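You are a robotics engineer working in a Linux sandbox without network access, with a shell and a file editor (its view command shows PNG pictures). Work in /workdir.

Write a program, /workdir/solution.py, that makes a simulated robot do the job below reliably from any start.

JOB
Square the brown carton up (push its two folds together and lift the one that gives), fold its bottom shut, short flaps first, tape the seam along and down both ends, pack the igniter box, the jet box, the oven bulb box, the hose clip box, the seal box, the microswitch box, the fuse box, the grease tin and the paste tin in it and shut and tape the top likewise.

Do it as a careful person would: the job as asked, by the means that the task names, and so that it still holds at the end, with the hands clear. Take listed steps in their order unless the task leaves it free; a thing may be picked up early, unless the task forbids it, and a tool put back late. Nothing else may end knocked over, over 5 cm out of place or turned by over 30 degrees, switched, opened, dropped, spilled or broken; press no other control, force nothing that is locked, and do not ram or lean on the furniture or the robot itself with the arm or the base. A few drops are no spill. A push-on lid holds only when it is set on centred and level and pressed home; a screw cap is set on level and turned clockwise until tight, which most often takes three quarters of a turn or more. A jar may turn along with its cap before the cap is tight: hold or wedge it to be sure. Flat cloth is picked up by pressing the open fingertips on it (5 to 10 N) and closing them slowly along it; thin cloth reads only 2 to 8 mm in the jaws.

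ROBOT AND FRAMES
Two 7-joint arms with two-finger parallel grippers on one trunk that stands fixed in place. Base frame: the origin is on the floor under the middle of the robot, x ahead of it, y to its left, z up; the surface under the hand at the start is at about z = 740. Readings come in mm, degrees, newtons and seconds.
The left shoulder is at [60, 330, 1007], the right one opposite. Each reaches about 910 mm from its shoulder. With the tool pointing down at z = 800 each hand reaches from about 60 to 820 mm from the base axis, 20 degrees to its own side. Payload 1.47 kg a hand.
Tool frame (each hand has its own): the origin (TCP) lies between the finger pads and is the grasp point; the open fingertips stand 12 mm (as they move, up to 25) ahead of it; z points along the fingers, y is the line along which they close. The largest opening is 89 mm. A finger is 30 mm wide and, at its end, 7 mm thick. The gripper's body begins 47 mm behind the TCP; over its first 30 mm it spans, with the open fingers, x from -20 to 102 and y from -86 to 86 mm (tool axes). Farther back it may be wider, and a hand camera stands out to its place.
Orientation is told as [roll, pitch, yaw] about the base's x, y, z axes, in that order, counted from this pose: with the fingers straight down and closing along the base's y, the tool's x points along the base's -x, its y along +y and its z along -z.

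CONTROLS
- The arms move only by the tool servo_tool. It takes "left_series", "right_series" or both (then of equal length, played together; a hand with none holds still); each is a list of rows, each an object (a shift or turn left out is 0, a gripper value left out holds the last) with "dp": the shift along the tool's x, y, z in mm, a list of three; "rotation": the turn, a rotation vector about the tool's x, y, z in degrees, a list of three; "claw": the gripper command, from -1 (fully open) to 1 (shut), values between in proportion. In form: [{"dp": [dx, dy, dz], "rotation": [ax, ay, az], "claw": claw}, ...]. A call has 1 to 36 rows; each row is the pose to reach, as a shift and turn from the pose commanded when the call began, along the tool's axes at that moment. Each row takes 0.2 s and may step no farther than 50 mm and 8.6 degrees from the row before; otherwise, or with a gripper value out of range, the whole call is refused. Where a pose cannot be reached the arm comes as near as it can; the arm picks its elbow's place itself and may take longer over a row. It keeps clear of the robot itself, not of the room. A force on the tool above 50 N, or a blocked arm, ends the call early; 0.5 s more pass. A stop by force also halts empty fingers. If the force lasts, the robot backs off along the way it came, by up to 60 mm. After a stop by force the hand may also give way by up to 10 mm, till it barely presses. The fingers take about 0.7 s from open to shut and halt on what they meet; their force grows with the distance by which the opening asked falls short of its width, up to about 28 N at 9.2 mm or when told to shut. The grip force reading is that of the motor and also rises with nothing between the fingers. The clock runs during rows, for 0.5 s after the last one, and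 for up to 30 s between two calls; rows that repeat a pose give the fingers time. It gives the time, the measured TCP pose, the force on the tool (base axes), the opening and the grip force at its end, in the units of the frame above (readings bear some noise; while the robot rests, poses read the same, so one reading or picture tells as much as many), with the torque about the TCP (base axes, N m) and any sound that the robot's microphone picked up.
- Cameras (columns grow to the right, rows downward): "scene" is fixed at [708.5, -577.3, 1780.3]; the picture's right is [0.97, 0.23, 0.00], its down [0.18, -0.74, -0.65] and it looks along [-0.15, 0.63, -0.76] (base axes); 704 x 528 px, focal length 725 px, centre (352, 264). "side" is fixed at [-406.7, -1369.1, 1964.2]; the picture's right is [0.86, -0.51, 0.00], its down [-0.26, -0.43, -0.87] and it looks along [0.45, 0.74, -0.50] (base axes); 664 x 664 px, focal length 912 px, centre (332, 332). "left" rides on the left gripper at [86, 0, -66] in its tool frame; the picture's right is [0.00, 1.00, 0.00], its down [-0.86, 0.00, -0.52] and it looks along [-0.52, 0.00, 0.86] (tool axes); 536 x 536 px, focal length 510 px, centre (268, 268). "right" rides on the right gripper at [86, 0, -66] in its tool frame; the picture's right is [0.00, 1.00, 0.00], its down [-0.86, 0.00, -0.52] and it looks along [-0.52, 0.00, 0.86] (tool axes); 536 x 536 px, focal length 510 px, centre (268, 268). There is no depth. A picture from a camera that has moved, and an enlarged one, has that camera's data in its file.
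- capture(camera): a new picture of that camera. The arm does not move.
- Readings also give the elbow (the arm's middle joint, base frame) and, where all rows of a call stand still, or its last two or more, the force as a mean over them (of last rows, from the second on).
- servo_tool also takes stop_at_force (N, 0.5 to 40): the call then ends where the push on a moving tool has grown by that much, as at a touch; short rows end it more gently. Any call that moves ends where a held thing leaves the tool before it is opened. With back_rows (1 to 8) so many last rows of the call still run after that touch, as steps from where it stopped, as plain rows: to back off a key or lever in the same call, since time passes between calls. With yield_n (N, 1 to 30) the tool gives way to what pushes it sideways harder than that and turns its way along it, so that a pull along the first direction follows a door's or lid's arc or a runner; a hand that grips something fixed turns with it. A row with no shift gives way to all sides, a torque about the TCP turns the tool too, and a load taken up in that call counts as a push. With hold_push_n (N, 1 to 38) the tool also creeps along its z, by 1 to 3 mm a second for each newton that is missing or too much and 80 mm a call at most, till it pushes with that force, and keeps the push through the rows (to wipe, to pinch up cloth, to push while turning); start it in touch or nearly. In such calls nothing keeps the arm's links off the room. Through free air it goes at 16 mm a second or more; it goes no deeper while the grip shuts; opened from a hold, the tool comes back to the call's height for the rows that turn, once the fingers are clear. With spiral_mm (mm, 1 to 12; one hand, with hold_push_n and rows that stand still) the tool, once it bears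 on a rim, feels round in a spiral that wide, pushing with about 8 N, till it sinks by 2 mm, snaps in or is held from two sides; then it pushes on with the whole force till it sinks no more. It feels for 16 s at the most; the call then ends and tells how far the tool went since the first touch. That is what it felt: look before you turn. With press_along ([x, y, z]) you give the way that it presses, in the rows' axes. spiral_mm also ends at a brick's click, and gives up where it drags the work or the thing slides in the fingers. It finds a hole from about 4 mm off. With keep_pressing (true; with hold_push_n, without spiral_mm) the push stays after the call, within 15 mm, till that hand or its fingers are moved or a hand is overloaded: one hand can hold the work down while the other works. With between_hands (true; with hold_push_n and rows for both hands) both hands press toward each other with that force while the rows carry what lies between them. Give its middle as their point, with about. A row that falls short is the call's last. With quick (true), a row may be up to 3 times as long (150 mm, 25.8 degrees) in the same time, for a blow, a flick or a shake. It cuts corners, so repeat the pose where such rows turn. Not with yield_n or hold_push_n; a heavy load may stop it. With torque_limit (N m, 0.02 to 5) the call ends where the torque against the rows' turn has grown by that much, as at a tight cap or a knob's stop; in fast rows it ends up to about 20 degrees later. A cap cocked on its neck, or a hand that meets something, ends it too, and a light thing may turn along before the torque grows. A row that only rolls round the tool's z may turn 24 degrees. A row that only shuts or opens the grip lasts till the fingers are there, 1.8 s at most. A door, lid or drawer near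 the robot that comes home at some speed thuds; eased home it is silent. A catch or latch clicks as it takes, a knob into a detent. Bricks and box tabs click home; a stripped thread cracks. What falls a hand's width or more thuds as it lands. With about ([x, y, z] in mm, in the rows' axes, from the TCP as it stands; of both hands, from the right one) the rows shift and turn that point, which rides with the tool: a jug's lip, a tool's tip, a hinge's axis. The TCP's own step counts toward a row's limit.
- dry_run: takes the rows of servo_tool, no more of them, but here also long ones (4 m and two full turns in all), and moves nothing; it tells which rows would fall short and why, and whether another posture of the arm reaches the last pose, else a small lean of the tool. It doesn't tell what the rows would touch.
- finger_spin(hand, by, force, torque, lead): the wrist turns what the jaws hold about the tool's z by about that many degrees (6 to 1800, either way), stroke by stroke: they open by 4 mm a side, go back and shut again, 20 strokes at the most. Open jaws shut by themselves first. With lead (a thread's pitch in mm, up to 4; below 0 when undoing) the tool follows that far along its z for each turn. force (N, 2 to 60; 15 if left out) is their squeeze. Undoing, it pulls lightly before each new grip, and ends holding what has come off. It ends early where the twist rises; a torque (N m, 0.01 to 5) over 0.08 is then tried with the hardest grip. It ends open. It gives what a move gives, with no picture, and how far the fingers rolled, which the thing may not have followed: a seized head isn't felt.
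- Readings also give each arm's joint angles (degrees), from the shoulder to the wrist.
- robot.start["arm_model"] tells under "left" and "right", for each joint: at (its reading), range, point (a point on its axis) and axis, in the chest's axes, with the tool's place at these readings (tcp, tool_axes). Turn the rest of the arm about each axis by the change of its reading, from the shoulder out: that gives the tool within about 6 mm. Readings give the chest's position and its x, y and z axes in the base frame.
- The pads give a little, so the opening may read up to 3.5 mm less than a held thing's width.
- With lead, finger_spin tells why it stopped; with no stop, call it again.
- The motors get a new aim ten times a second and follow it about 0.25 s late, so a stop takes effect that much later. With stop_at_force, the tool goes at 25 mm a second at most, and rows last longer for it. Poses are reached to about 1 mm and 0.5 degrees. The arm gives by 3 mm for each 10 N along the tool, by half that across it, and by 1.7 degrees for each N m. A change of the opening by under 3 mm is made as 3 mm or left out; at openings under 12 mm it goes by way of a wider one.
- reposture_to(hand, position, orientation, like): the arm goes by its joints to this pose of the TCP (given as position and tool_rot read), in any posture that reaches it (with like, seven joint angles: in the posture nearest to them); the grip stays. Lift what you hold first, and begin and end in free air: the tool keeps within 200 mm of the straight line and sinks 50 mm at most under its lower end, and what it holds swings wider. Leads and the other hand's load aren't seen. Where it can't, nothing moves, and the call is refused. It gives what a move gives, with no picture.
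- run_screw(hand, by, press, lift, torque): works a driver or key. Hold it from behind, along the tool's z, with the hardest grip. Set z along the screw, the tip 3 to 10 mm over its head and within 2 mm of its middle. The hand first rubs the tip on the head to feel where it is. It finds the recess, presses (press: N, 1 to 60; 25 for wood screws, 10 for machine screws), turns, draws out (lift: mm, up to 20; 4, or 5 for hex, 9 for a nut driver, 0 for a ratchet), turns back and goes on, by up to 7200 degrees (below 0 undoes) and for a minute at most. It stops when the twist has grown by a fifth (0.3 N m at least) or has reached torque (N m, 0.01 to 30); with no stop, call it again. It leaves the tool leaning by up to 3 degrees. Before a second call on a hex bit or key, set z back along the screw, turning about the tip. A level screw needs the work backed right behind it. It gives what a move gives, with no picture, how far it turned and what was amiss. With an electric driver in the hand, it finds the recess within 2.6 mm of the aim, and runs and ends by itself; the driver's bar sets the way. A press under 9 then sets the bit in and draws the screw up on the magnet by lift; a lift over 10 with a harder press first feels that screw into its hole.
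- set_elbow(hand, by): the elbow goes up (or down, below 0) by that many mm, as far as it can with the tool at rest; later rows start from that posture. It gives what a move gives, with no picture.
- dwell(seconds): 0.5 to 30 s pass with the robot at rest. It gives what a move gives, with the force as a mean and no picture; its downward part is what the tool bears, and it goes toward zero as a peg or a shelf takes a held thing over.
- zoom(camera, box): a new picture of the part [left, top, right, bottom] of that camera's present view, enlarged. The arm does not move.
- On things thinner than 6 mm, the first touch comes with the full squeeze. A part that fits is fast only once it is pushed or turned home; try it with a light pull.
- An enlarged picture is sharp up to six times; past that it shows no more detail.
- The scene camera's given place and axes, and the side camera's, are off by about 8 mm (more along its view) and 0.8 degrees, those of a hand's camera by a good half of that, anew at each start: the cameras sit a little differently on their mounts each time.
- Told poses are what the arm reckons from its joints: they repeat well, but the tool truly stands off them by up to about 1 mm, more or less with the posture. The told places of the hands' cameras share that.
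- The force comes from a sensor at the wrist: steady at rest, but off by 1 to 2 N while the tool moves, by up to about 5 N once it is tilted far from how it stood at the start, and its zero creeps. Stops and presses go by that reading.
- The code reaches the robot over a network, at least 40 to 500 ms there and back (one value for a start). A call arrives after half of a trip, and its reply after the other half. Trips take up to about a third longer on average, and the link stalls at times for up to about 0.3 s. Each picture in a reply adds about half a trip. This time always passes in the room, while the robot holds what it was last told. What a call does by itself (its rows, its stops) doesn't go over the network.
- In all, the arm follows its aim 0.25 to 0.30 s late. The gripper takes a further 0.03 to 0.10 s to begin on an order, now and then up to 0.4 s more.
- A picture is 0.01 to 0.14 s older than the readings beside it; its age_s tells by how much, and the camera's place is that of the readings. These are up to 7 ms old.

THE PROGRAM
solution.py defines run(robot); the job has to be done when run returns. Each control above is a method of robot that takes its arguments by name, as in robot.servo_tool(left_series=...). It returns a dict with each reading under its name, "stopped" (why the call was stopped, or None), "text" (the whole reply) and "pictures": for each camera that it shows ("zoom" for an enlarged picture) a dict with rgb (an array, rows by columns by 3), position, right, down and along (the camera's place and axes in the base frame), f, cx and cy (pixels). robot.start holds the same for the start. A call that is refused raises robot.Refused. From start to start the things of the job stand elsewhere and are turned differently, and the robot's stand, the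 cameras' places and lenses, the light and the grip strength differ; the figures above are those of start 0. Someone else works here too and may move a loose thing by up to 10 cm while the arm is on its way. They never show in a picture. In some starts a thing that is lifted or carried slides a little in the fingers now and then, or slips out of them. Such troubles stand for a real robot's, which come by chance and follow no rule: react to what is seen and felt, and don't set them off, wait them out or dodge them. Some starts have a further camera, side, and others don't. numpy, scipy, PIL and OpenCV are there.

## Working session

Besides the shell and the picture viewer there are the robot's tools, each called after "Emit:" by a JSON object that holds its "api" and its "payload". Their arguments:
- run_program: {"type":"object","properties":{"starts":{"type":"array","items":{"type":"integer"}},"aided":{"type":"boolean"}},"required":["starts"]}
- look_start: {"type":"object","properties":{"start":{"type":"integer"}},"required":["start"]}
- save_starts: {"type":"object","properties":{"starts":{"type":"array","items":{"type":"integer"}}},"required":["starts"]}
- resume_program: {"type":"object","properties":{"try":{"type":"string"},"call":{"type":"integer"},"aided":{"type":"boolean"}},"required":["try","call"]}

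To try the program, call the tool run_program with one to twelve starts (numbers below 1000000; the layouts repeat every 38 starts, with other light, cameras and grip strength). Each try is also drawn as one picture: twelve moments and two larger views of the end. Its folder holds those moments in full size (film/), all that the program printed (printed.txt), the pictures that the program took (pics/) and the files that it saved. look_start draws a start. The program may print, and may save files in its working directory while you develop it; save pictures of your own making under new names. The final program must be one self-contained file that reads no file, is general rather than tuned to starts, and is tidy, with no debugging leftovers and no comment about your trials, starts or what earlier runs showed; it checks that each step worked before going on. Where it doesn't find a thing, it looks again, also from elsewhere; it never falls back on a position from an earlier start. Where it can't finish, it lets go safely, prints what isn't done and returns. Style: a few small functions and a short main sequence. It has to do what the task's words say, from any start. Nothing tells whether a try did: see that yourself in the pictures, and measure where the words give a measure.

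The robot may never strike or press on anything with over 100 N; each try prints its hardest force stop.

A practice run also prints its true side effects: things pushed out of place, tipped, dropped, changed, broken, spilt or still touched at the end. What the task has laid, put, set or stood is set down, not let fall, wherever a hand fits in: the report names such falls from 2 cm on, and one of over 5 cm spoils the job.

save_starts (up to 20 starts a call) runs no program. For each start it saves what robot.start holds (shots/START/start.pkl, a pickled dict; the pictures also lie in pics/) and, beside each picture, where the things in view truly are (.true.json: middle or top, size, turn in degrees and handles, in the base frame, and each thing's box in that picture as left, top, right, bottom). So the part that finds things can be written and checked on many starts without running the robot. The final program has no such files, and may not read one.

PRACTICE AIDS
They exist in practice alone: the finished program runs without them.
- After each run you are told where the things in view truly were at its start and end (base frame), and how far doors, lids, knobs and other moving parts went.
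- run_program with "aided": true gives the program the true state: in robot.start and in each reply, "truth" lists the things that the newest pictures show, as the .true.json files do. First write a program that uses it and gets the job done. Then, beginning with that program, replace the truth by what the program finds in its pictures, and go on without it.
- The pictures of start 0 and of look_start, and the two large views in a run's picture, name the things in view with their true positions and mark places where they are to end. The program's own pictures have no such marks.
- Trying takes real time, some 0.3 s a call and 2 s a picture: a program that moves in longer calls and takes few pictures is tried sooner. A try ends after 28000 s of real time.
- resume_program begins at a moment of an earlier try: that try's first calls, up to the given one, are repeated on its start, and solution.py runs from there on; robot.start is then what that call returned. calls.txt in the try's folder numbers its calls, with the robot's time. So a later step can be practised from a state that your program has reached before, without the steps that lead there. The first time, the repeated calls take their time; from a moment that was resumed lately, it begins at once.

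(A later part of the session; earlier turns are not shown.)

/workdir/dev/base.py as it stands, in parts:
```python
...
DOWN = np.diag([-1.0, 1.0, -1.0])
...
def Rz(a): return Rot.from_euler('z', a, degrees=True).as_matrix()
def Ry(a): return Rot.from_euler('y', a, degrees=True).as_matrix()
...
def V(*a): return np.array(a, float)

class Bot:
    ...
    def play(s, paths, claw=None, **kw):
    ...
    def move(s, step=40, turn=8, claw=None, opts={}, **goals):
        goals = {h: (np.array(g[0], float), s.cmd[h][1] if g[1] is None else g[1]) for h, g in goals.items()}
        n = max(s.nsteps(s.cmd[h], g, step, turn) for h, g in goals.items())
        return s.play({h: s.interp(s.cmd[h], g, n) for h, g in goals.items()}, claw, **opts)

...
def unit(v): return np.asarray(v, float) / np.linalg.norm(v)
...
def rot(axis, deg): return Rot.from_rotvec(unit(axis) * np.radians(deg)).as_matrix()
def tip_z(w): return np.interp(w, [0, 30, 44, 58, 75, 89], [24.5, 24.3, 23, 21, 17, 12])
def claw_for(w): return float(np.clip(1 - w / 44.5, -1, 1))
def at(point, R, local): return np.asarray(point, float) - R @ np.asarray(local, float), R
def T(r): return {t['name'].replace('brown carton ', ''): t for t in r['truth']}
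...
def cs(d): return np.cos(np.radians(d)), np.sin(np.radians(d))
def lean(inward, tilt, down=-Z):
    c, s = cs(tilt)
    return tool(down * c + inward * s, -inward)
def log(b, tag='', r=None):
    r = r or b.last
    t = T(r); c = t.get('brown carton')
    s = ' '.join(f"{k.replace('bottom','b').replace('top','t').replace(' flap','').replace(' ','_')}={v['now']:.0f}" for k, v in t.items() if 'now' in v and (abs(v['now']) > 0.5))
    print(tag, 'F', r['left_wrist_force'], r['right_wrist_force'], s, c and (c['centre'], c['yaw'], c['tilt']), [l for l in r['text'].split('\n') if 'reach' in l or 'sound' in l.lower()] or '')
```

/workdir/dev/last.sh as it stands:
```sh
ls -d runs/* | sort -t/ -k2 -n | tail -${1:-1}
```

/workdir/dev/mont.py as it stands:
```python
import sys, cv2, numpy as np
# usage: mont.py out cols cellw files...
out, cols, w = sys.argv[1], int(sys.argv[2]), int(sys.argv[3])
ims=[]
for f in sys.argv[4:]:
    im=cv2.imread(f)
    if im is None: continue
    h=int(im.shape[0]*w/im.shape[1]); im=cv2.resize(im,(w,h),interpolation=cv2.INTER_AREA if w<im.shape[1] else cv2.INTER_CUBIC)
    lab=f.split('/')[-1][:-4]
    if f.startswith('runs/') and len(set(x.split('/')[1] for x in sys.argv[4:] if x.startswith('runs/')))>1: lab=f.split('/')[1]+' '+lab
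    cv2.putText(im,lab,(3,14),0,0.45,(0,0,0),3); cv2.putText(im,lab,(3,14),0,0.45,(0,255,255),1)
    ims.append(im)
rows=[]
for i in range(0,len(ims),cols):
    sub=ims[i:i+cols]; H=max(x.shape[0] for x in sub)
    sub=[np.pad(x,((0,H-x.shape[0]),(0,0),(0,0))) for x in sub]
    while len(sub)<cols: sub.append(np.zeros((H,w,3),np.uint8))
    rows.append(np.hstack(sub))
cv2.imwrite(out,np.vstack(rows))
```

Emit:
{"api": "run_program", "payload": {"starts": [0], "aided": true}}

```text
start 0: the program ran to its end; ended at 37 s after 17 calls; force stops 0; side effects: spares carton is still touched; picture: runs/010_start0/film.png
truly, at the start (base frame, mm): brown carton middle [531.0, 194.0, 742.0], turned -84.0 degrees; igniter box middle [415.0, 498.0, 758.0], turned 102.0 degrees; brown carton inside top [486.0, 189.0, 818.0], turned -84.0 degrees; jet box middle [410.0, 366.0, 754.0], turned -19.0 degrees; oven bulb box middle [585.0, 366.0, 757.0], turned 128.0 degrees; hose clip box middle [502.0, 397.0, 756.0], turned 27.0 degrees; seal box middle [772.0, 372.0, 753.0], turned -25.0 degrees; microswitch box middle [759.0, 484.0, 755.0], turned 145.0 degrees; fuse box middle [678.0, 444.0, 752.0], turned 139.0 degrees; grease tin middle [735.0, 207.0, 756.0], turned 112.0 degrees; paste tin middle [697.0, 341.0, 756.0], turned 111.0 degrees; brown carton back bottom flap middle [458.0, 35.0, 751.0], turned to 0.0 degrees (shut 90.0, open 0.0); brown carton right bottom flap middle [466.0, 1.0, 744.0], turned to -0.0 degrees (shut 90.0, open 0.0); brown carton back wall middle [547.0, 45.0, 751.0], turned to 178.0 degrees (shut 90.0, open 0.0); brown carton right wall middle [550.0, 10.0, 744.0], turned to 2.0 degrees (shut 90.0, open 0.0); brown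 carton back top flap middle [635.0, 54.0, 751.0], turned to 0.0 degrees (shut 90.0, open 0.0)
truly, at the end (base frame, mm): brown carton middle [531.0, 195.0, 852.0], turned -84.0 degrees; igniter box middle [415.0, 498.0, 758.0], turned 102.0 degrees; brown carton inside top [494.0, 116.0, 865.0], turned -84.0 degrees; jet box middle [410.0, 366.0, 754.0], turned -19.0 degrees; oven bulb box middle [585.0, 366.0, 757.0], turned 128.0 degrees; hose clip box middle [502.0, 397.0, 756.0], turned 27.0 degrees; seal box middle [772.0, 372.0, 753.0], turned -25.0 degrees; microswitch box middle [759.0, 484.0, 755.0], turned 145.0 degrees; fuse box middle [678.0, 444.0, 752.0], turned 139.0 degrees; grease tin middle [735.0, 207.0, 756.0], turned 112.0 degrees; paste tin middle [697.0, 341.0, 756.0], turned 111.0 degrees; brown carton back wall middle [546.0, 42.0, 852.0], turned to 99.9 degrees (shut 90.0, open 0.0); brown carton left wall middle [537.0, 138.0, 962.0], turned to 80.1 degrees (shut 90.0, open 0.0); brown carton back top flap middle [635.0, 51.0, 852.0], turned to 0.0 degrees (shut 90.0, open 0.0); brown carton back bottom flap middle [458.0, 34.0, 852.0], turned to 0.0 degrees (shut 90.0, open 0.0); brown carton left bottom flap middle [452.0, 129.0, 962.0], turned to 0.1 degrees (shut 90.0, open 0.0)
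truly, parts that move: brown carton back bottom flap turns from 90 (shut) to 0 (open) degrees: 0 at the start, 0 to 0 on the way, 0 at the end; brown carton right bottom flap turns from 90 (shut) to 0 (open) degrees: -0 at the start, -0 to -0 on the way, -0 at the end; brown carton back wall turns from 90 (shut) to 0 (open) degrees: 178 at the start, 46.1 to 178 on the way, 99.9 at the end; brown carton right wall turns from 90 (shut) to 0 (open) degrees: 2 at the start, 2 to 133.9 on the way, 88.1 at the end; brown carton back top flap turns from 90 (shut) to 0 (open) degrees: 0 at the start, 0 to 0 on the way, 0 at the end; brown carton left wall turns from 90 (shut) to 0 (open) degrees: 2 at the start, 2 to 133.9 on the way, 80.1 at the end; brown carton left top flap turns from 90 (shut) to 0 (open) degrees: 0 at the start, 0 to 0 on the way, 0 at the end; brown carton left bottom flap turns from 90 (shut) to 0 (open) degrees: 0 at the start, 0 to 0.1 on the way, 0.1 at the end
353 F [-1.8, 11.8, 1.5] [0.7, -11.1, 2.0] left_wall=2 right_wall=2 ([531.0, 193.0, 742.0], -84.0, 0) 
353 F [-1.4, 11.9, -0.4] [1.3, -12.1, -0.6] left_wall=2 right_wall=2 ([531.0, 193.0, 818.0], -84.0, 0) 
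305 F [-2.2, 9.6, 3.1] [-0.8, -7.4, 3.4] left_wall=66 right_wall=66 back_wall=114 ([533.0, 177.0, 788.0], -84.0, 25) 
(35, 55) F [-0.5, 1.9, -0.3] [0.5, -1.8, -0.6] left_wall=95 right_wall=95 back_wall=85 ([530.0, 203.0, 805.0], -84.0, 34) 
(55, 60) F [-0.5, 1.2, -0.4] [0.2, -1.1, -0.6] left_wall=121 right_wall=121 back_wall=59 ([530.0, 203.0, 832.0], -84.0, 53) 
(75, 53) F [-0.6, 1.6, 0.3] [0.0, -1.5, -1.3] left_wall=134 right_wall=134 back_wall=46 ([531.0, 198.0, 847.0], -84.0, 72) 
(90, 38) F [-0.2, 1.0, -0.1] [0.1, -0.7, -1.2] left_wall=134 right_wall=134 back_wall=46 ([533.0, 171.0, 852.0], -88.0, 89) 
(90, 28) F [-0.4, 1.0, -0.6] [-0.1, -0.6, -1.3] left_wall=122 right_wall=122 back_wall=58 ([533.0, 173.0, 852.0], -85.0, 87) 
(90, 18) F [-0.2, 0.9, 0.0] [0.1, -0.8, -1.3] left_wall=110 right_wall=110 back_wall=70 ([532.0, 177.0, 853.0], -87.0, 88) 
(90, 18) F [0.0, 0.2, -0.1] [0.1, -0.4, 0.0] back_wall=92 left_wall=88 right_wall=88 ([532.0, 183.0, 853.0], -84.0, 88) 
(90, 18) F [-0.1, 0.6, 0.1] [-0.1, -0.2, -0.3] back_wall=100 left_wall=80 ([531.0, 196.0, 852.0], -84.0, 80) 
dwell F [-0.1, 0.7, 0.0] [-0.2, -0.1, -0.1] back_wall=100 left_wall=80 ([531.0, 195.0, 852.0], -84.0, 80) 
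{'name': 'brown carton', 'centre': [531.0, 196.0, 852.0], 'size': [220.0, 101.0, 4.0], 'yaw': -84.0, 'tilt': 80, 'foot_top_z': [743.0, 960.0]}
{'name': 'brown carton back wall', 'centre': [546.0, 43.0, 852.0], 'moves': 'turns', 'axis': [-1.0, -0.1, 0.0], 'pivot': [548.0, 26.0, 744.0], 'now': 100.0, 'shut_open': [90.0, 0.0]}
{'name': 'brown carton left wall', 'centre': [537.0, 138.0, 962.0], 'moves': 'turns', 'axis': [-1.0, -0.1, 0.0], 'pivot': [544.0, 63.0, 960.0], 'now': 80.0, 'shut_open': [90.0, 0.0]}
```

```bash
cd /workdir; d=$(bash dev/last.sh); head -8 $d/printed.txt | cut -c1-220; python3 dev/mont.py v/a.png 2 560 $(ls $d/pics/*.png | tail -n 2)
```

```text
353 F [-1.8, 11.8, 1.5] [0.7, -11.1, 2.0] left_wall=2 right_wall=2 ([531.0, 193.0, 742.0], -84.0, 0) 
353 F [-1.4, 11.9, -0.4] [1.3, -12.1, -0.6] left_wall=2 right_wall=2 ([531.0, 193.0, 818.0], -84.0, 0) 
305 F [-2.2, 9.6, 3.1] [-0.8, -7.4, 3.4] left_wall=66 right_wall=66 back_wall=114 ([533.0, 177.0, 788.0], -84.0, 25) 
(35, 55) F [-0.5, 1.9, -0.3] [0.5, -1.8, -0.6] left_wall=95 right_wall=95 back_wall=85 ([530.0, 203.0, 805.0], -84.0, 34) 
(55, 60) F [-0.5, 1.2, -0.4] [0.2, -1.1, -0.6] left_wall=121 right_wall=121 back_wall=59 ([530.0, 203.0, 832.0], -84.0, 53) 
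(75, 53) F [-0.6, 1.6, 0.3] [0.0, -1.5, -1.3] left_wall=134 right_wall=134 back_wall=46 ([531.0, 198.0, 847.0], -84.0, 72) 
(90, 38) F [-0.2, 1.0, -0.1] [0.1, -0.7, -1.2] left_wall=134 right_wall=134 back_wall=46 ([533.0, 171.0, 852.0], -88.0, 89) 
(90, 28) F [-0.4, 1.0, -0.6] [-0.1, -0.6, -1.3] left_wall=122 right_wall=122 back_wall=58 ([533.0, 173.0, 852.0], -85.0, 87) 
```

View /workdir/v/a.png

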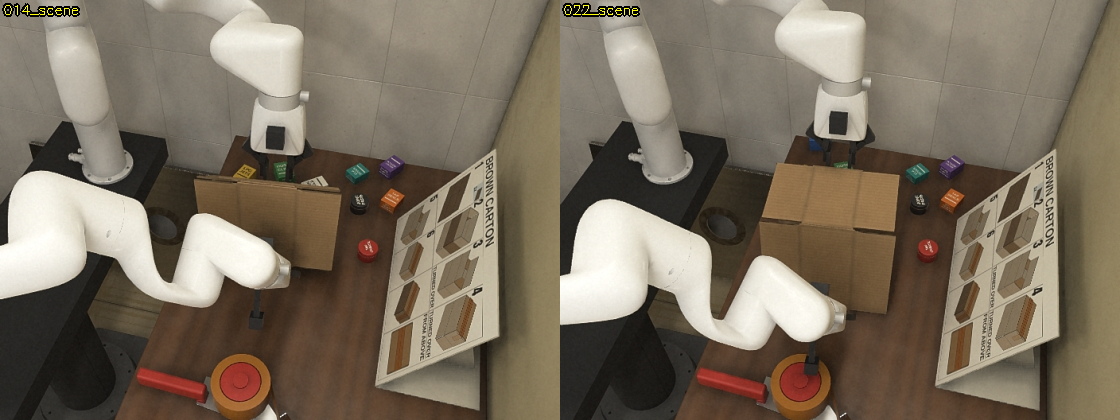

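```bash
cd /workdir; cat > dev/exp1.py <<'EOF'

def square(b):
    c = T(b.last)['brown carton']
    e = Rz(c['yaw']) @ V(1,0,0)
    O = V(*c['centre'][:2], 740) - 110 * e
    w = 36; pad = V(-15, 0, tip_z(w) - 6)
    L = lambda p, t=0: at(p, lean(e, t), pad)
    R = lambda p, t=0: at(p, lean(-e, t), pad)
    b.move(right=(V(500,-100,1000), Rz(-140)@DOWN), claw={'left': claw_for(w), 'right': claw_for(w)})
    b.move(left=L(O - 8*e + 150*Z), right=R(O + 380*e + 150*Z))
    b.move(left=L(O - 8*e + 8*Z), right=R(O + 380*e + 8*Z), step=20)
    M = O + 185*e
    for D, z in ((353, 8), (353, 85), (305, 108)):
        b.move(left=L(M - D/2*e + z*Z), right=R(M + D/2*e + z*Z), step=6)
    C = M + 5*Z
    def shape(al, ro, tl, tr, back=0, squeeze=3):
        fl = C + 220 * (-cs(al)[0]*e + cs(al)[1]*Z); fr = C + 150 * (cs(ro)[0]*e + cs(ro)[1]*Z)
        d = unit(fr - fl)
        b.move(left=L(fl + squeeze*d - back*e, tl), right=R(fr - squeeze*d + back*e, tr), step=10)
    shape(35, 55, 0, 0); C = C - 30*e
    shape(55, 60, 10, 15); C = C - 30*e
    shape(75, 53, 10, 30)
    for i in range(4): log(b, 'hold', b.r.dwell(seconds=[1,10,20,30][i]))
    shape(90, 38, 10, 32)
    shape(90, 18, 20, 32, 8); log(b, 'up')
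    return C + 75*e + 108*Z, e

def grip_poses(P, e, phi, gap, tilt=35, w=80):
    down = rot(e, phi) @ -Z
    pad = V(-15, 0, tip_z(w))
    return dict(left=at(P - (78.6 + gap) * e, lean(e, tilt, down), pad), right=at(P + (78.6 + gap) * e, lean(-e, tilt, down), pad))

def roll1(b, P, e):
    b.move(**grip_poses(P, e, 45, 15), claw={'left': claw_for(80), 'right': claw_for(80)}, step=15); log(b, 'near')
    b.move(**grip_poses(P, e, 45, -6), step=4); log(b, 'grip')
    b.r.capture(camera='scene')
    P2 = V(P[0], P[1], 740 + 190); e2 = V(0, -1, 0)
    b.move(**grip_poses(P2, e, 45, -6), step=15)
    ps = [grip_poses(P2, unit(e + (e2 - e) * k / 18), 45 - 5 * k, -6) for k in range(1, 19)]
    b.play({h: [p[h] for p in ps] for h in ('left', 'right')}); log(b, 'rolled')
    P2[2] = 740 + 135
    b.move(**grip_poses(P2, e2, -45, -6), step=15); log(b, 'low')
    P2[2] = 740 + 120
    b.move(**grip_poses(P2, e2, -45, -6), step=2, opts=dict(stop_at_force=2)); log(b, 'down'); print(b.last['text'])
    b.r.capture(camera='scene')
    b.move(left=(b.cmd['left'][0] - 40*e2, None), right=(b.cmd['right'][0] + 40*e2, None), step=6); log(b, 'free')
    b.move(left=(V(450,330,1100), Rz(-90)@DOWN), right=(V(450,-150,1100), Rz(90)@DOWN)); log(b, 'away')
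    b.r.capture(camera='scene')
    for t in b.last['truth']:
        if 'wall' in t['name'] or t['name'] == 'brown carton': print(t)
EOF
cat dev/base.py dev/exp1.py > solution.py; cat >> solution.py <<'EOF'
def run(robot):
    b = Bot(robot); roll1(b, *square(b))
EOF
```

```text
(no output)
```

Emit:
{"api": "run_program", "payload": {"starts": [0], "aided": true}}

```text
start 0: the program ran to its end; ended at 110 s after 26 calls; force stops 0; side effects: none; picture: runs/011_start0/film.png
truly, at the start (base frame, mm): brown carton middle [531.0, 194.0, 742.0], turned -84.0 degrees; igniter box middle [415.0, 498.0, 758.0], turned 102.0 degrees; brown carton inside top [486.0, 189.0, 818.0], turned -84.0 degrees; jet box middle [410.0, 366.0, 754.0], turned -19.0 degrees; oven bulb box middle [585.0, 366.0, 757.0], turned 128.0 degrees; hose clip box middle [502.0, 397.0, 756.0], turned 27.0 degrees; seal box middle [772.0, 372.0, 753.0], turned -25.0 degrees; microswitch box middle [759.0, 484.0, 755.0], turned 145.0 degrees; fuse box middle [678.0, 444.0, 752.0], turned 139.0 degrees; grease tin middle [735.0, 207.0, 756.0], turned 112.0 degrees; paste tin middle [697.0, 341.0, 756.0], turned 111.0 degrees; brown carton back bottom flap middle [458.0, 35.0, 751.0], turned to 0.0 degrees (shut 90.0, open 0.0); brown carton right bottom flap middle [466.0, 1.0, 744.0], turned to -0.0 degrees (shut 90.0, open 0.0); brown carton back wall middle [547.0, 45.0, 751.0], turned to 178.0 degrees (shut 90.0, open 0.0); brown carton right wall middle [550.0, 10.0, 744.0], turned to 2.0 degrees (shut 90.0, open 0.0); brown carton back top flap middle [635.0, 54.0, 751.0], turned to 0.0 degrees (shut 90.0, open 0.0)
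truly, at the end (base frame, mm): brown carton middle [543.0, 183.0, 866.0], turned 180.0 degrees; igniter box middle [415.0, 498.0, 758.0], turned 102.0 degrees; brown carton inside top [543.0, 106.0, 911.0], turned 180.0 degrees; jet box middle [410.0, 366.0, 754.0], turned -19.0 degrees; oven bulb box middle [585.0, 366.0, 757.0], turned 128.0 degrees; hose clip box middle [502.0, 397.0, 756.0], turned 27.0 degrees; seal box middle [772.0, 372.0, 753.0], turned -25.0 degrees; microswitch box middle [759.0, 484.0, 755.0], turned 145.0 degrees; fuse box middle [678.0, 444.0, 752.0], turned 139.0 degrees; grease tin middle [735.0, 207.0, 756.0], turned 112.0 degrees; paste tin middle [697.0, 341.0, 756.0], turned 111.0 degrees; brown carton front bottom flap middle [543.0, 183.0, 955.0], turned to -0.0 degrees (shut 90.0, open 0.0); brown carton back bottom flap middle [543.0, 29.0, 955.0], turned to 0.0 degrees (shut 90.0, open 0.0); brown carton right bottom flap middle [431.0, 106.0, 951.0], turned to 0.1 degrees (shut 90.0, open 0.0); brown carton back wall middle [543.0, 29.0, 866.0], turned to 89.7 degrees (shut 90.0, open 0.0); brown carton right wall middle [431.0, 106.0, 866.0], turned to 90.3 degrees (shut 90.0, open 0.0)
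truly, parts that move: brown carton back bottom flap turns from 90 (shut) to 0 (open) degrees: 0 at the start, 0 to 0 on the way, 0 at the end; brown carton right bottom flap turns from 90 (shut) to 0 (open) degrees: -0 at the start, -0 to 0.1 on the way, 0.1 at the end; brown carton back wall turns from 90 (shut) to 0 (open) degrees: 178 at the start, 46.1 to 178 on the way, 89.7 at the end; brown carton right wall turns from 90 (shut) to 0 (open) degrees: 2 at the start, 2 to 133.9 on the way, 90.3 at the end; brown carton back top flap turns from 90 (shut) to 0 (open) degrees: 0 at the start, 0 to 0.4 on the way, 0.4 at the end; brown carton left wall turns from 90 (shut) to 0 (open) degrees: 2 at the start, 2 to 133.9 on the way, 96.4 at the end; brown carton left top flap turns from 90 (shut) to 0 (open) degrees: 0 at the start, 0 to 0 on the way, 0 at the end; brown carton left bottom flap turns from 90 (shut) to 0 (open) degrees: 0 at the start, 0 to 0 on the way, 0 at the end
0, 847.0], -84.0, 72) 
hold F [-0.5, 1.1, 0.0] [0.0, -0.9, -1.4] left_wall=134 right_wall=134 back_wall=46 ([531.0, 197.0, 847.0], -84.0, 72) 
up F [-0.2, 0.7, -0.7] [0.1, 0.0, 0.0] back_wall=84 left_wall=96 right_wall=96 ([532.0, 183.0, 853.0], 96.0, 96) 
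near F [2.1, 2.6, -2.2] [-0.2, -0.6, -0.2] back_wall=88 ([531.0, 192.0, 854.0], 96.0, 92) 
grip F [1.4, 11.1, -2.1] [0.7, -8.4, 0.6] back_wall=88 ([532.0, 180.0, 853.0], 99.0, 92) 
rolled F [-2.7, 11.4, -2.1] [-0.1, -8.2, -0.8] back_wall=88 ([544.0, 181.0, 929.0], 178.0, 92) 
low F [-2.9, 12.7, -1.0] [-0.1, -9.6, -0.6] back_wall=88 ([545.0, 181.0, 874.0], 178.0, 92) 
stopped: stopped in row 3 (right hand): the force on the tool changed by as much as was asked; the 
down F [-2.9, 4.5, -1.6] [-0.4, -1.7, -0.4] back_wall=89 ([543.0, 182.0, 871.0], 179.0, 92) 
time_s: 104.8
left_position: [544.9, 204.8, 874.0]
left_tool_rot: [-50.2, -23.8, -63.8]
left_wrist_force: [-2.9, 4.5, -1.6]
left_torque: [-0.32, -0.15, 0.48]
left_grip_width: 79.5
left_grasp_force: 0.1
left_joint angles: [-22.6, 46.7, 29.7, 80.3, 18.1, 94.9, 106.4]
left_elbow: [295.8, 400.1, 1175.0]
right_position: [545.3, 4.9, 874.8]
right_tool_rot: [50.4, -24.0, 63.9]
right_wrist_force: [-0.4, -1.7, -0.4]
right_torque: [0.07, 0.0, 0.08]
right_grip_width: 80.0
right_grasp_force: 0.6
right_joint angles: [9.1, 49.6, 12.6, 71.0, 37.8, 89.0, 113.5]
right_elbow: [311.1, -278.1, 1157.9]
left joints allow a turn about the tool's z of: [330.0, -80.0]
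right joints allow a turn about the tool's z of: [60.0, -330.0]
chest position: [-0.1, -0.0, 1007.0]
chest axes: [[1.0, 0.0, 0.0], [0.0, 1.0, 0.0], [0.0, 0.0, 1.0]]
stopped in row 3 (right hand): the force on the tool changed by as much as was asked; the commanded pose now lies on the row's line, as far along as the tool got
free F [-3.0, 2.6, -0.9] [0.0, -0.2, -0.1] back_wall=90 ([543.0, 183.0, 866.0], 180.0, 90) 
away F [0.0, 0.1, 0.4] [0.1, 0.2, -0.2] back_wall=90 right_wall=90 ([543.0, 183.0, 866.0], 180.0, 90) 
{'name': 'brown carton', 'centre': [543.0, 183.0, 866.0], 'size': [220.0, 101.0, 4.0], 'yaw': 180.0, 'tilt': 90, 'foot_top_z': [816.0, 917.0]}
{'name': 'brown carton back wall', 'centre': [543.0, 29.0, 866.0], 'moves': 'turns', 'axis': [0.0, 0.0, 1.0], 'pivot': [433.0, 31.0, 866.0], 'now': 89.7, 'shut_open': [90.0, 0.0]}
{'name': 'brown carton right wall', 'centre': [431.0, 106.0, 866.0], 'moves': 'turns', 'axis': [0.0, 0.0, 1.0], 'pivot': [433.0, 181.0, 866.0], 'now': 90.3, 'shut_open': [90.0, 0.0]}
```

```bash
cd /workdir; d=$(bash dev/last.sh); head -13 $d/printed.txt | cut -c1-220; python3 dev/mont.py v/a.png 3 560 $(ls $d/pics/*.png | tail -n 3); tail -2 $d/calls.txt
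```

```text
hold F [-0.5, 0.9, 0.1] [0.2, -1.1, -1.3] left_wall=134 right_wall=134 back_wall=46 ([531.0, 197.0, 847.0], -84.0, 72) 
hold F [-0.6, 0.9, 0.2] [0.1, -1.0, -1.2] left_wall=134 right_wall=134 back_wall=46 ([531.0, 197.0, 847.0], -84.0, 72) 
hold F [-0.7, 1.0, -0.1] [-0.1, -0.9, -1.2] left_wall=134 right_wall=134 back_wall=46 ([531.0, 197.0, 847.0], -84.0, 72) 
hold F [-0.5, 1.1, 0.0] [0.0, -0.9, -1.4] left_wall=134 right_wall=134 back_wall=46 ([531.0, 197.0, 847.0], -84.0, 72) 
up F [-0.2, 0.7, -0.7] [0.1, 0.0, 0.0] back_wall=84 left_wall=96 right_wall=96 ([532.0, 183.0, 853.0], 96.0, 96) 
near F [2.1, 2.6, -2.2] [-0.2, -0.6, -0.2] back_wall=88 ([531.0, 192.0, 854.0], 96.0, 92) 
grip F [1.4, 11.1, -2.1] [0.7, -8.4, 0.6] back_wall=88 ([532.0, 180.0, 853.0], 99.0, 92) 
rolled F [-2.7, 11.4, -2.1] [-0.1, -8.2, -0.8] back_wall=88 ([544.0, 181.0, 929.0], 178.0, 92) 
low F [-2.9, 12.7, -1.0] [-0.1, -9.6, -0.6] back_wall=88 ([545.0, 181.0, 874.0], 178.0, 92) 
stopped: stopped in row 3 (right hand): the force on the tool changed by as much as was asked; the 
down F [-2.9, 4.5, -1.6] [-0.4, -1.7, -0.4] back_wall=89 ([543.0, 182.0, 871.0], 179.0, 92) 
time_s: 104.8
left_position: [544.9, 204.8, 874.0]
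25 109.7 s servo_tool
26 109.9 s capture
```

View /workdir/v/a.png

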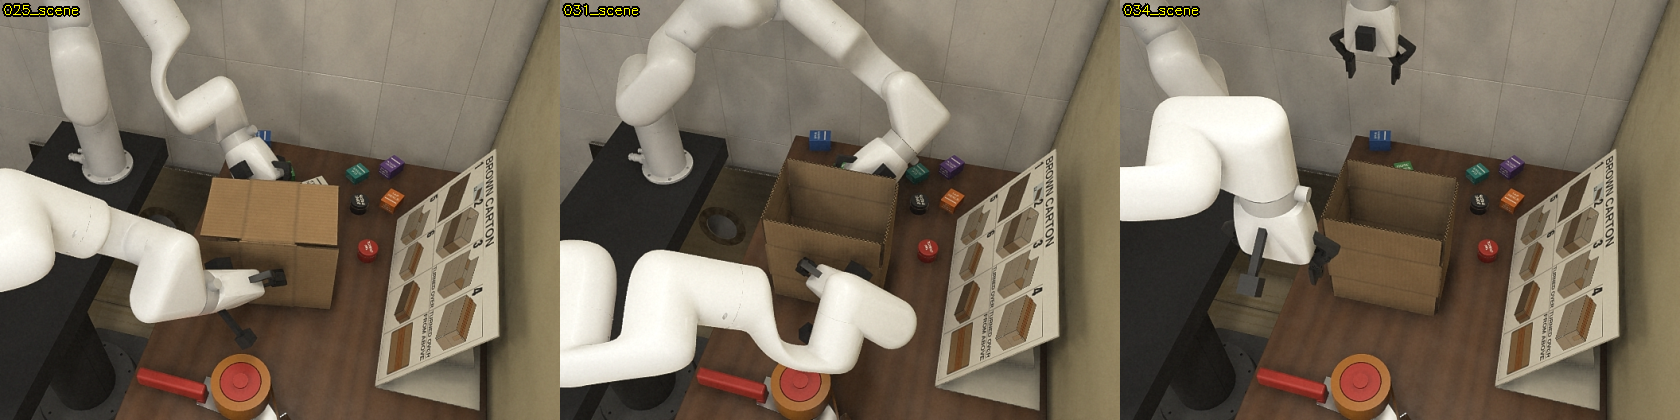

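```bash
cd /workdir
cat > dev/exp2.py <<'EOF'

def flap_pose(H, d, psi, R, r=50):
    c, s = cs(psi); f = Z*c + d*s; n = -d*c + Z*s
    return at(H + r*f + (3.6 + 15*abs(n @ R[:,0]) + 7*abs(n @ R[:,1])) * n, R, V(0,0,24.5))

def flaps(b):
    X, Y = V(1,0,0), V(0,1,0)
    P = V(543, 106, 916.5)
    Rr = Rz(-180) @ DOWN
    Hr = P - 75*Y
    b.move(right=(Hr - 2*Y + 140*Z, Rr), left=(V(400,250,1100), DOWN), claw={'left': 1, 'right': claw_for(40)})
    b.move(right=(Hr - 2*Y + 75*Z, Rr), step=20)
    b.play({'right': [b.cmd['right']]*4}, claw={'right': 1}); log(b, 'pinch'); print(b.last['right_grip_width'])
    p0 = b.cmd['right']
    b.play({'right': [(Hr + rot(X, a) @ (p0[0] - Hr), rot(X, a) @ Rr) for a in range(5, 41, 5)]}); log(b, 'splay'); print(b.last['right_torque'])
    for d, R in ((X, DOWN), (-X, Ry(-15) @ DOWN)):
        H = P - 110*d + 10*Y
        p = flap_pose(H, d, -12, R)
        b.move(left=(V(*p[0][:2], 1050), R))
        b.move(left=p, step=20)
        for psi in (0, 20, 45, 70, 90, 110, 125):
            b.move(left=flap_pose(H, d, psi, R), step=8); log(b, psi)
        if d[0] < 0: log(b, 'dwell', b.r.dwell(seconds=15))
        b.r.capture(camera='scene')
        b.move(left=(V(*b.cmd['left'][0][:2], 1050), R), step=20); log(b, 'released')
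    log(b, 'dwell', b.r.dwell(seconds=10))
    b.r.capture(camera='scene')
EOF
cat dev/base.py dev/exp2.py > solution.py; cat >> solution.py <<'EOF'
def run(robot):
    b = Bot(robot); flaps(b)
EOF
```

```text
(no output)
```

Emit:
{"api": "resume_program", "payload": {"try": "011_start0", "call": 26, "aided": true}}

```text
start 0: the program ran to its end; ended at 175 s after 29 calls; force stops 0; side effects: spares carton back bottom is still touched; picture: runs/012_start0/film.png
truly, at the start (base frame, mm): brown carton middle [531.0, 194.0, 742.0], turned -84.0 degrees; igniter box middle [415.0, 498.0, 758.0], turned 102.0 degrees; brown carton inside top [486.0, 189.0, 818.0], turned -84.0 degrees; jet box middle [410.0, 366.0, 754.0], turned -19.0 degrees; oven bulb box middle [585.0, 366.0, 757.0], turned 128.0 degrees; hose clip box middle [502.0, 397.0, 756.0], turned 27.0 degrees; seal box middle [772.0, 372.0, 753.0], turned -25.0 degrees; microswitch box middle [759.0, 484.0, 755.0], turned 145.0 degrees; fuse box middle [678.0, 444.0, 752.0], turned 139.0 degrees; grease tin middle [735.0, 207.0, 756.0], turned 112.0 degrees; paste tin middle [697.0, 341.0, 756.0], turned 111.0 degrees; brown carton back bottom flap middle [458.0, 35.0, 751.0], turned to 0.0 degrees (shut 90.0, open 0.0); brown carton right bottom flap middle [466.0, 1.0, 744.0], turned to -0.0 degrees (shut 90.0, open 0.0); brown carton back wall middle [547.0, 45.0, 751.0], turned to 178.0 degrees (shut 90.0, open 0.0); brown carton right wall middle [550.0, 10.0, 744.0], turned to 2.0 degrees (shut 90.0, open 0.0); brown carton back top flap middle [635.0, 54.0, 751.0], turned to 0.0 degrees (shut 90.0, open 0.0)
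truly, at the end (base frame, mm): brown carton middle [644.0, 153.0, 934.0], turned -180.0 degrees; igniter box middle [415.0, 498.0, 758.0], turned 102.0 degrees; brown carton inside top [644.0, 65.0, 930.0], turned -180.0 degrees; jet box middle [410.0, 366.0, 754.0], turned -19.0 degrees; oven bulb box middle [585.0, 366.0, 757.0], turned 128.0 degrees; hose clip box middle [502.0, 397.0, 756.0], turned 27.0 degrees; seal box middle [772.0, 372.0, 753.0], turned -25.0 degrees; microswitch box middle [759.0, 484.0, 755.0], turned 145.0 degrees; fuse box middle [678.0, 444.0, 752.0], turned 139.0 degrees; grease tin middle [735.0, 207.0, 756.0], turned 112.0 degrees; paste tin middle [697.0, 341.0, 756.0], turned 111.0 degrees; brown carton back bottom flap middle [544.0, 5.0, 945.0], turned to -6.3 degrees (shut 90.0, open 0.0); brown carton front bottom flap middle [644.0, 103.0, 1007.0], turned to 4.6 degrees (shut 90.0, open 0.0); brown carton right bottom flap middle [483.0, 59.0, 976.0], turned to 1.2 degrees (shut 90.0, open 0.0); brown carton back wall middle [543.0, 57.0, 873.0], turned to 132.5 degrees (shut 90.0, open 0.0); brown carton left bottom flap middle [706.0, 58.0, 973.0], turned to -1.5 degrees (shut 90.0, open 0.0)
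truly, parts that move: brown carton back bottom flap turns from 90 (shut) to 0 (open) degrees: 0 at the start, -16.2 to 0.1 on the way, -6.3 at the end; brown carton right bottom flap turns from 90 (shut) to 0 (open) degrees: -0 at the start, -0 to 1.7 on the way, 1.2 at the end; brown carton back wall turns from 90 (shut) to 0 (open) degrees: 178 at the start, 46.1 to 178 on the way, 132.5 at the end; brown carton right wall turns from 90 (shut) to 0 (open) degrees: 2 at the start, 2 to 133.9 on the way, 18.6 at the end; brown carton back top flap turns from 90 (shut) to 0 (open) degrees: 0 at the start, 0 to 0.4 on the way, 0.4 at the end; brown carton left wall turns from 90 (shut) to 0 (open) degrees: 2 at the start, 2 to 133.9 on the way, 37.5 at the end; brown carton left top flap turns from 90 (shut) to 0 (open) degrees: 0 at the start, 0 to 0 on the way, 0 at the end; brown carton left bottom flap turns from 90 (shut) to 0 (open) degrees: 0 at the start, -9.4 to 0.1 on the way, -1.5 at the end
l=90 ([543.0, 183.0, 866.0], -180.0, 90) 
3.5
splay F [-0.1, 0.3, 0.4] [0.2, -0.1, -0.2] back_b=-4 back_wall=92 ([548.0, 185.0, 963.0], -180.0, 125) 
[-0.1, 0.03, 0.02]
0 F [-0.2, 0.4, 0.4] [-0.1, -0.4, -0.3] back_b=-4 right_wall=87 back_wall=93 ([550.0, 183.0, 962.0], -180.0, 125) 
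20 F [-0.1, -0.1, 0.1] [0.1, -0.3, -0.2] back_b=-4 right_wall=79 back_wall=101 ([571.0, 181.0, 961.0], -180.0, 125) 
45 F [-0.2, -0.8, 0.8] [0.4, 0.4, -0.3] back_b=-6 right_wall=65 back_wall=115 ([608.0, 173.0, 949.0], 180.0, 123) 
70 F [-0.7, -1.5, 4.0] [1.1, 1.6, -0.2] back_b=-13 right_b=2 right_wall=54 back_wall=126 ([633.0, 163.0, 920.0], 180.0, 115) 
90 F [-0.9, -0.2, 0.7] [0.7, -0.7, -0.1] back_b=-9 right_wall=47 right_b=2 back_wall=133 ([649.0, 151.0, 929.0], 180.0, 120) 
110 F [-0.3, 1.1, 1.3] [0.4, -1.2, -0.2] back_b=-9 right_wall=44 right_b=2 back_wall=136 ([651.0, 147.0, 924.0], -180.0, 120) 
125 F [-0.6, 0.7, 1.9] [0.6, -1.1, -0.3] right_wall=43 back_b=-9 right_b=2 back_wall=137 ([654.0, 145.0, 922.0], 180.0, 119) 
released F [0.0, -0.1, 0.6] [0.3, -0.4, -0.4] back_b=-7 right_b=1 back_wall=117 right_wall=63 ([612.0, 172.0, 946.0], 180.0, 122) 
0 F [2.3, 1.4, 1.8] [-1.7, -1.0, -0.3] front_b=4 back_b=-9 left_b=-2 right_b=1 left_wall=38 ([662.0, 136.0, 915.0], -180.0, 119) 
20 F [1.6, 0.8, 1.3] [-0.5, -0.8, -0.2] front_b=2 back_b=-8 right_b=1 left_b=-2 left_wall=38 ([662.0, 136.0, 919.0], -180.0, 120) 
45 F [3.5, 1.2, 3.3] [-2.1, -1.2, -0.2] back_b=-9 front_b=4 right_b=1 left_b=-2 back_wall=143 ([661.0, 136.0, 914.0], -180.0, 119) 
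70 F [6.1, 2.4, 7.0] [-4.6, -2.1, -2.5] back_b=-14 front_b=10 right_b=1 back_wall=144 left_b=-6 ([659.0, 131.0, 893.0], -179.0, 112) 
90 F [11.3, 2.5, 21.8] [-6.1, -1.1, -2.7] back_b=-16 front_b=14 right_b=1 back_wall=145 left_b=-9 ([657.0, 130.0, 883.0], -178.0, 106) 
110 F [1.2, 1.4, 0.7] [0.0, -0.4, -0.4] back_b=-7 right_b=1 back_wall=159 right_wall=21 front_b=5 ([683.0, 106.0, 903.0], -180.0, 122) 
125 F [1.3, 0.7, 1.0] [-0.1, -0.9, -0.3] back_b=-7 right_b=1 back_wall=161 right_wall=19 front_b=5 ([685.0, 100.0, 899.0], -180.0, 122) 
dwell F [1.3, 0.8, 0.7] [-0.2, -0.9, -0.3] back_b=-7 right_b=1 back_wall=161 right_wall=19 front_b=5 ([685.0, 100.0, 899.0], -180.0, 122) 
released F [0.9, 0.7, -0.2] [0.1, -0.2, -0.3] back_b=-6 front_b=5 right_b=1 back_wall=132 left_b=-2 ([644.0, 153.0, 934.0], -180.0, 123) 
dwell F [1.1, 0.4, -0.3] [0.1, -0.1, -0.3] back_b=-6 front_b=5 right_b=1 back_wall=132 left_b=-2 ([644.0, 153.0, 934.0], -180.0, 123)
```

```bash
cd /workdir; d=$(bash dev/last.sh); echo $d; cat $d/printed.txt | cut -c1-220; python3 dev/mont.py v/a.png 3 560 $(ls $d/pics/*.png | tail -n 3); tail -2 $d/calls.txt
```

```text
runs/012_start0
pinch F [-0.2, 0.3, 0.5] [-0.3, 0.1, -0.3] back_wall=90 ([543.0, 183.0, 866.0], -180.0, 90) 
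3.5
splay F [-0.1, 0.3, 0.4] [0.2, -0.1, -0.2] back_b=-4 back_wall=92 ([548.0, 185.0, 963.0], -180.0, 125) 
[-0.1, 0.03, 0.02]
0 F [-0.2, 0.4, 0.4] [-0.1, -0.4, -0.3] back_b=-4 right_wall=87 back_wall=93 ([550.0, 183.0, 962.0], -180.0, 125) 
20 F [-0.1, -0.1, 0.1] [0.1, -0.3, -0.2] back_b=-4 right_wall=79 back_wall=101 ([571.0, 181.0, 961.0], -180.0, 125) 
45 F [-0.2, -0.8, 0.8] [0.4, 0.4, -0.3] back_b=-6 right_wall=65 back_wall=115 ([608.0, 173.0, 949.0], 180.0, 123) 
70 F [-0.7, -1.5, 4.0] [1.1, 1.6, -0.2] back_b=-13 right_b=2 right_wall=54 back_wall=126 ([633.0, 163.0, 920.0], 180.0, 115) 
90 F [-0.9, -0.2, 0.7] [0.7, -0.7, -0.1] back_b=-9 right_wall=47 right_b=2 back_wall=133 ([649.0, 151.0, 929.0], 180.0, 120) 
110 F [-0.3, 1.1, 1.3] [0.4, -1.2, -0.2] back_b=-9 right_wall=44 right_b=2 back_wall=136 ([651.0, 147.0, 924.0], -180.0, 120) 
125 F [-0.6, 0.7, 1.9] [0.6, -1.1, -0.3] right_wall=43 back_b=-9 right_b=2 back_wall=137 ([654.0, 145.0, 922.0], 180.0, 119) 
released F [0.0, -0.1, 0.6] [0.3, -0.4, -0.4] back_b=-7 right_b=1 back_wall=117 right_wall=63 ([612.0, 172.0, 946.0], 180.0, 122) 
0 F [2.3, 1.4, 1.8] [-1.7, -1.0, -0.3] front_b=4 back_b=-9 left_b=-2 right_b=1 left_wall=38 ([662.0, 136.0, 915.0], -180.0, 119) 
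20 F [1.6, 0.8, 1.3] [-0.5, -0.8, -0.2] front_b=2 back_b=-8 right_b=1 left_b=-2 left_wall=38 ([662.0, 136.0, 919.0], -180.0, 120) 
45 F [3.5, 1.2, 3.3] [-2.1, -1.2, -0.2] back_b=-9 front_b=4 right_b=1 left_b=-2 back_wall=143 ([661.0, 136.0, 914.0], -180.0, 119) 
70 F [6.1, 2.4, 7.0] [-4.6, -2.1, -2.5] back_b=-14 front_b=10 right_b=1 back_wall=144 left_b=-6 ([659.0, 131.0, 893.0], -179.0, 112) 
90 F [11.3, 2.5, 21.8] [-6.1, -1.1, -2.7] back_b=-16 front_b=14 right_b=1 back_wall=145 left_b=-9 ([657.0, 130.0, 883.0], -178.0, 106) 
110 F [1.2, 1.4, 0.7] [0.0, -0.4, -0.4] back_b=-7 right_b=1 back_wall=159 right_wall=21 front_b=5 ([683.0, 106.0, 903.0], -180.0, 122) 
125 F [1.3, 0.7, 1.0] [-0.1, -0.9, -0.3] back_b=-7 right_b=1 back_wall=161 right_wall=19 front_b=5 ([685.0, 100.0, 899.0], -180.0, 122) 
dwell F [1.3, 0.8, 0.7] [-0.2, -0.9, -0.3] back_b=-7 right_b=1 back_wall=161 right_wall=19 front_b=5 ([685.0, 100.0, 899.0], -180.0, 122) 
released F [0.9, 0.7, -0.2] [0.1, -0.2, -0.3] back_b=-6 front_b=5 right_b=1 back_wall=132 left_b=-2 ([644.0, 153.0, 934.0], -180.0, 123) 
dwell F [1.1, 0.4, -0.3] [0.1, -0.1, -0.3] back_b=-6 front_b=5 right_b=1 back_wall=132 left_b=-2 ([644.0, 153.0, 934.0], -180.0, 123) 
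54 175.0 s dwell
55 175.1 s capture
```

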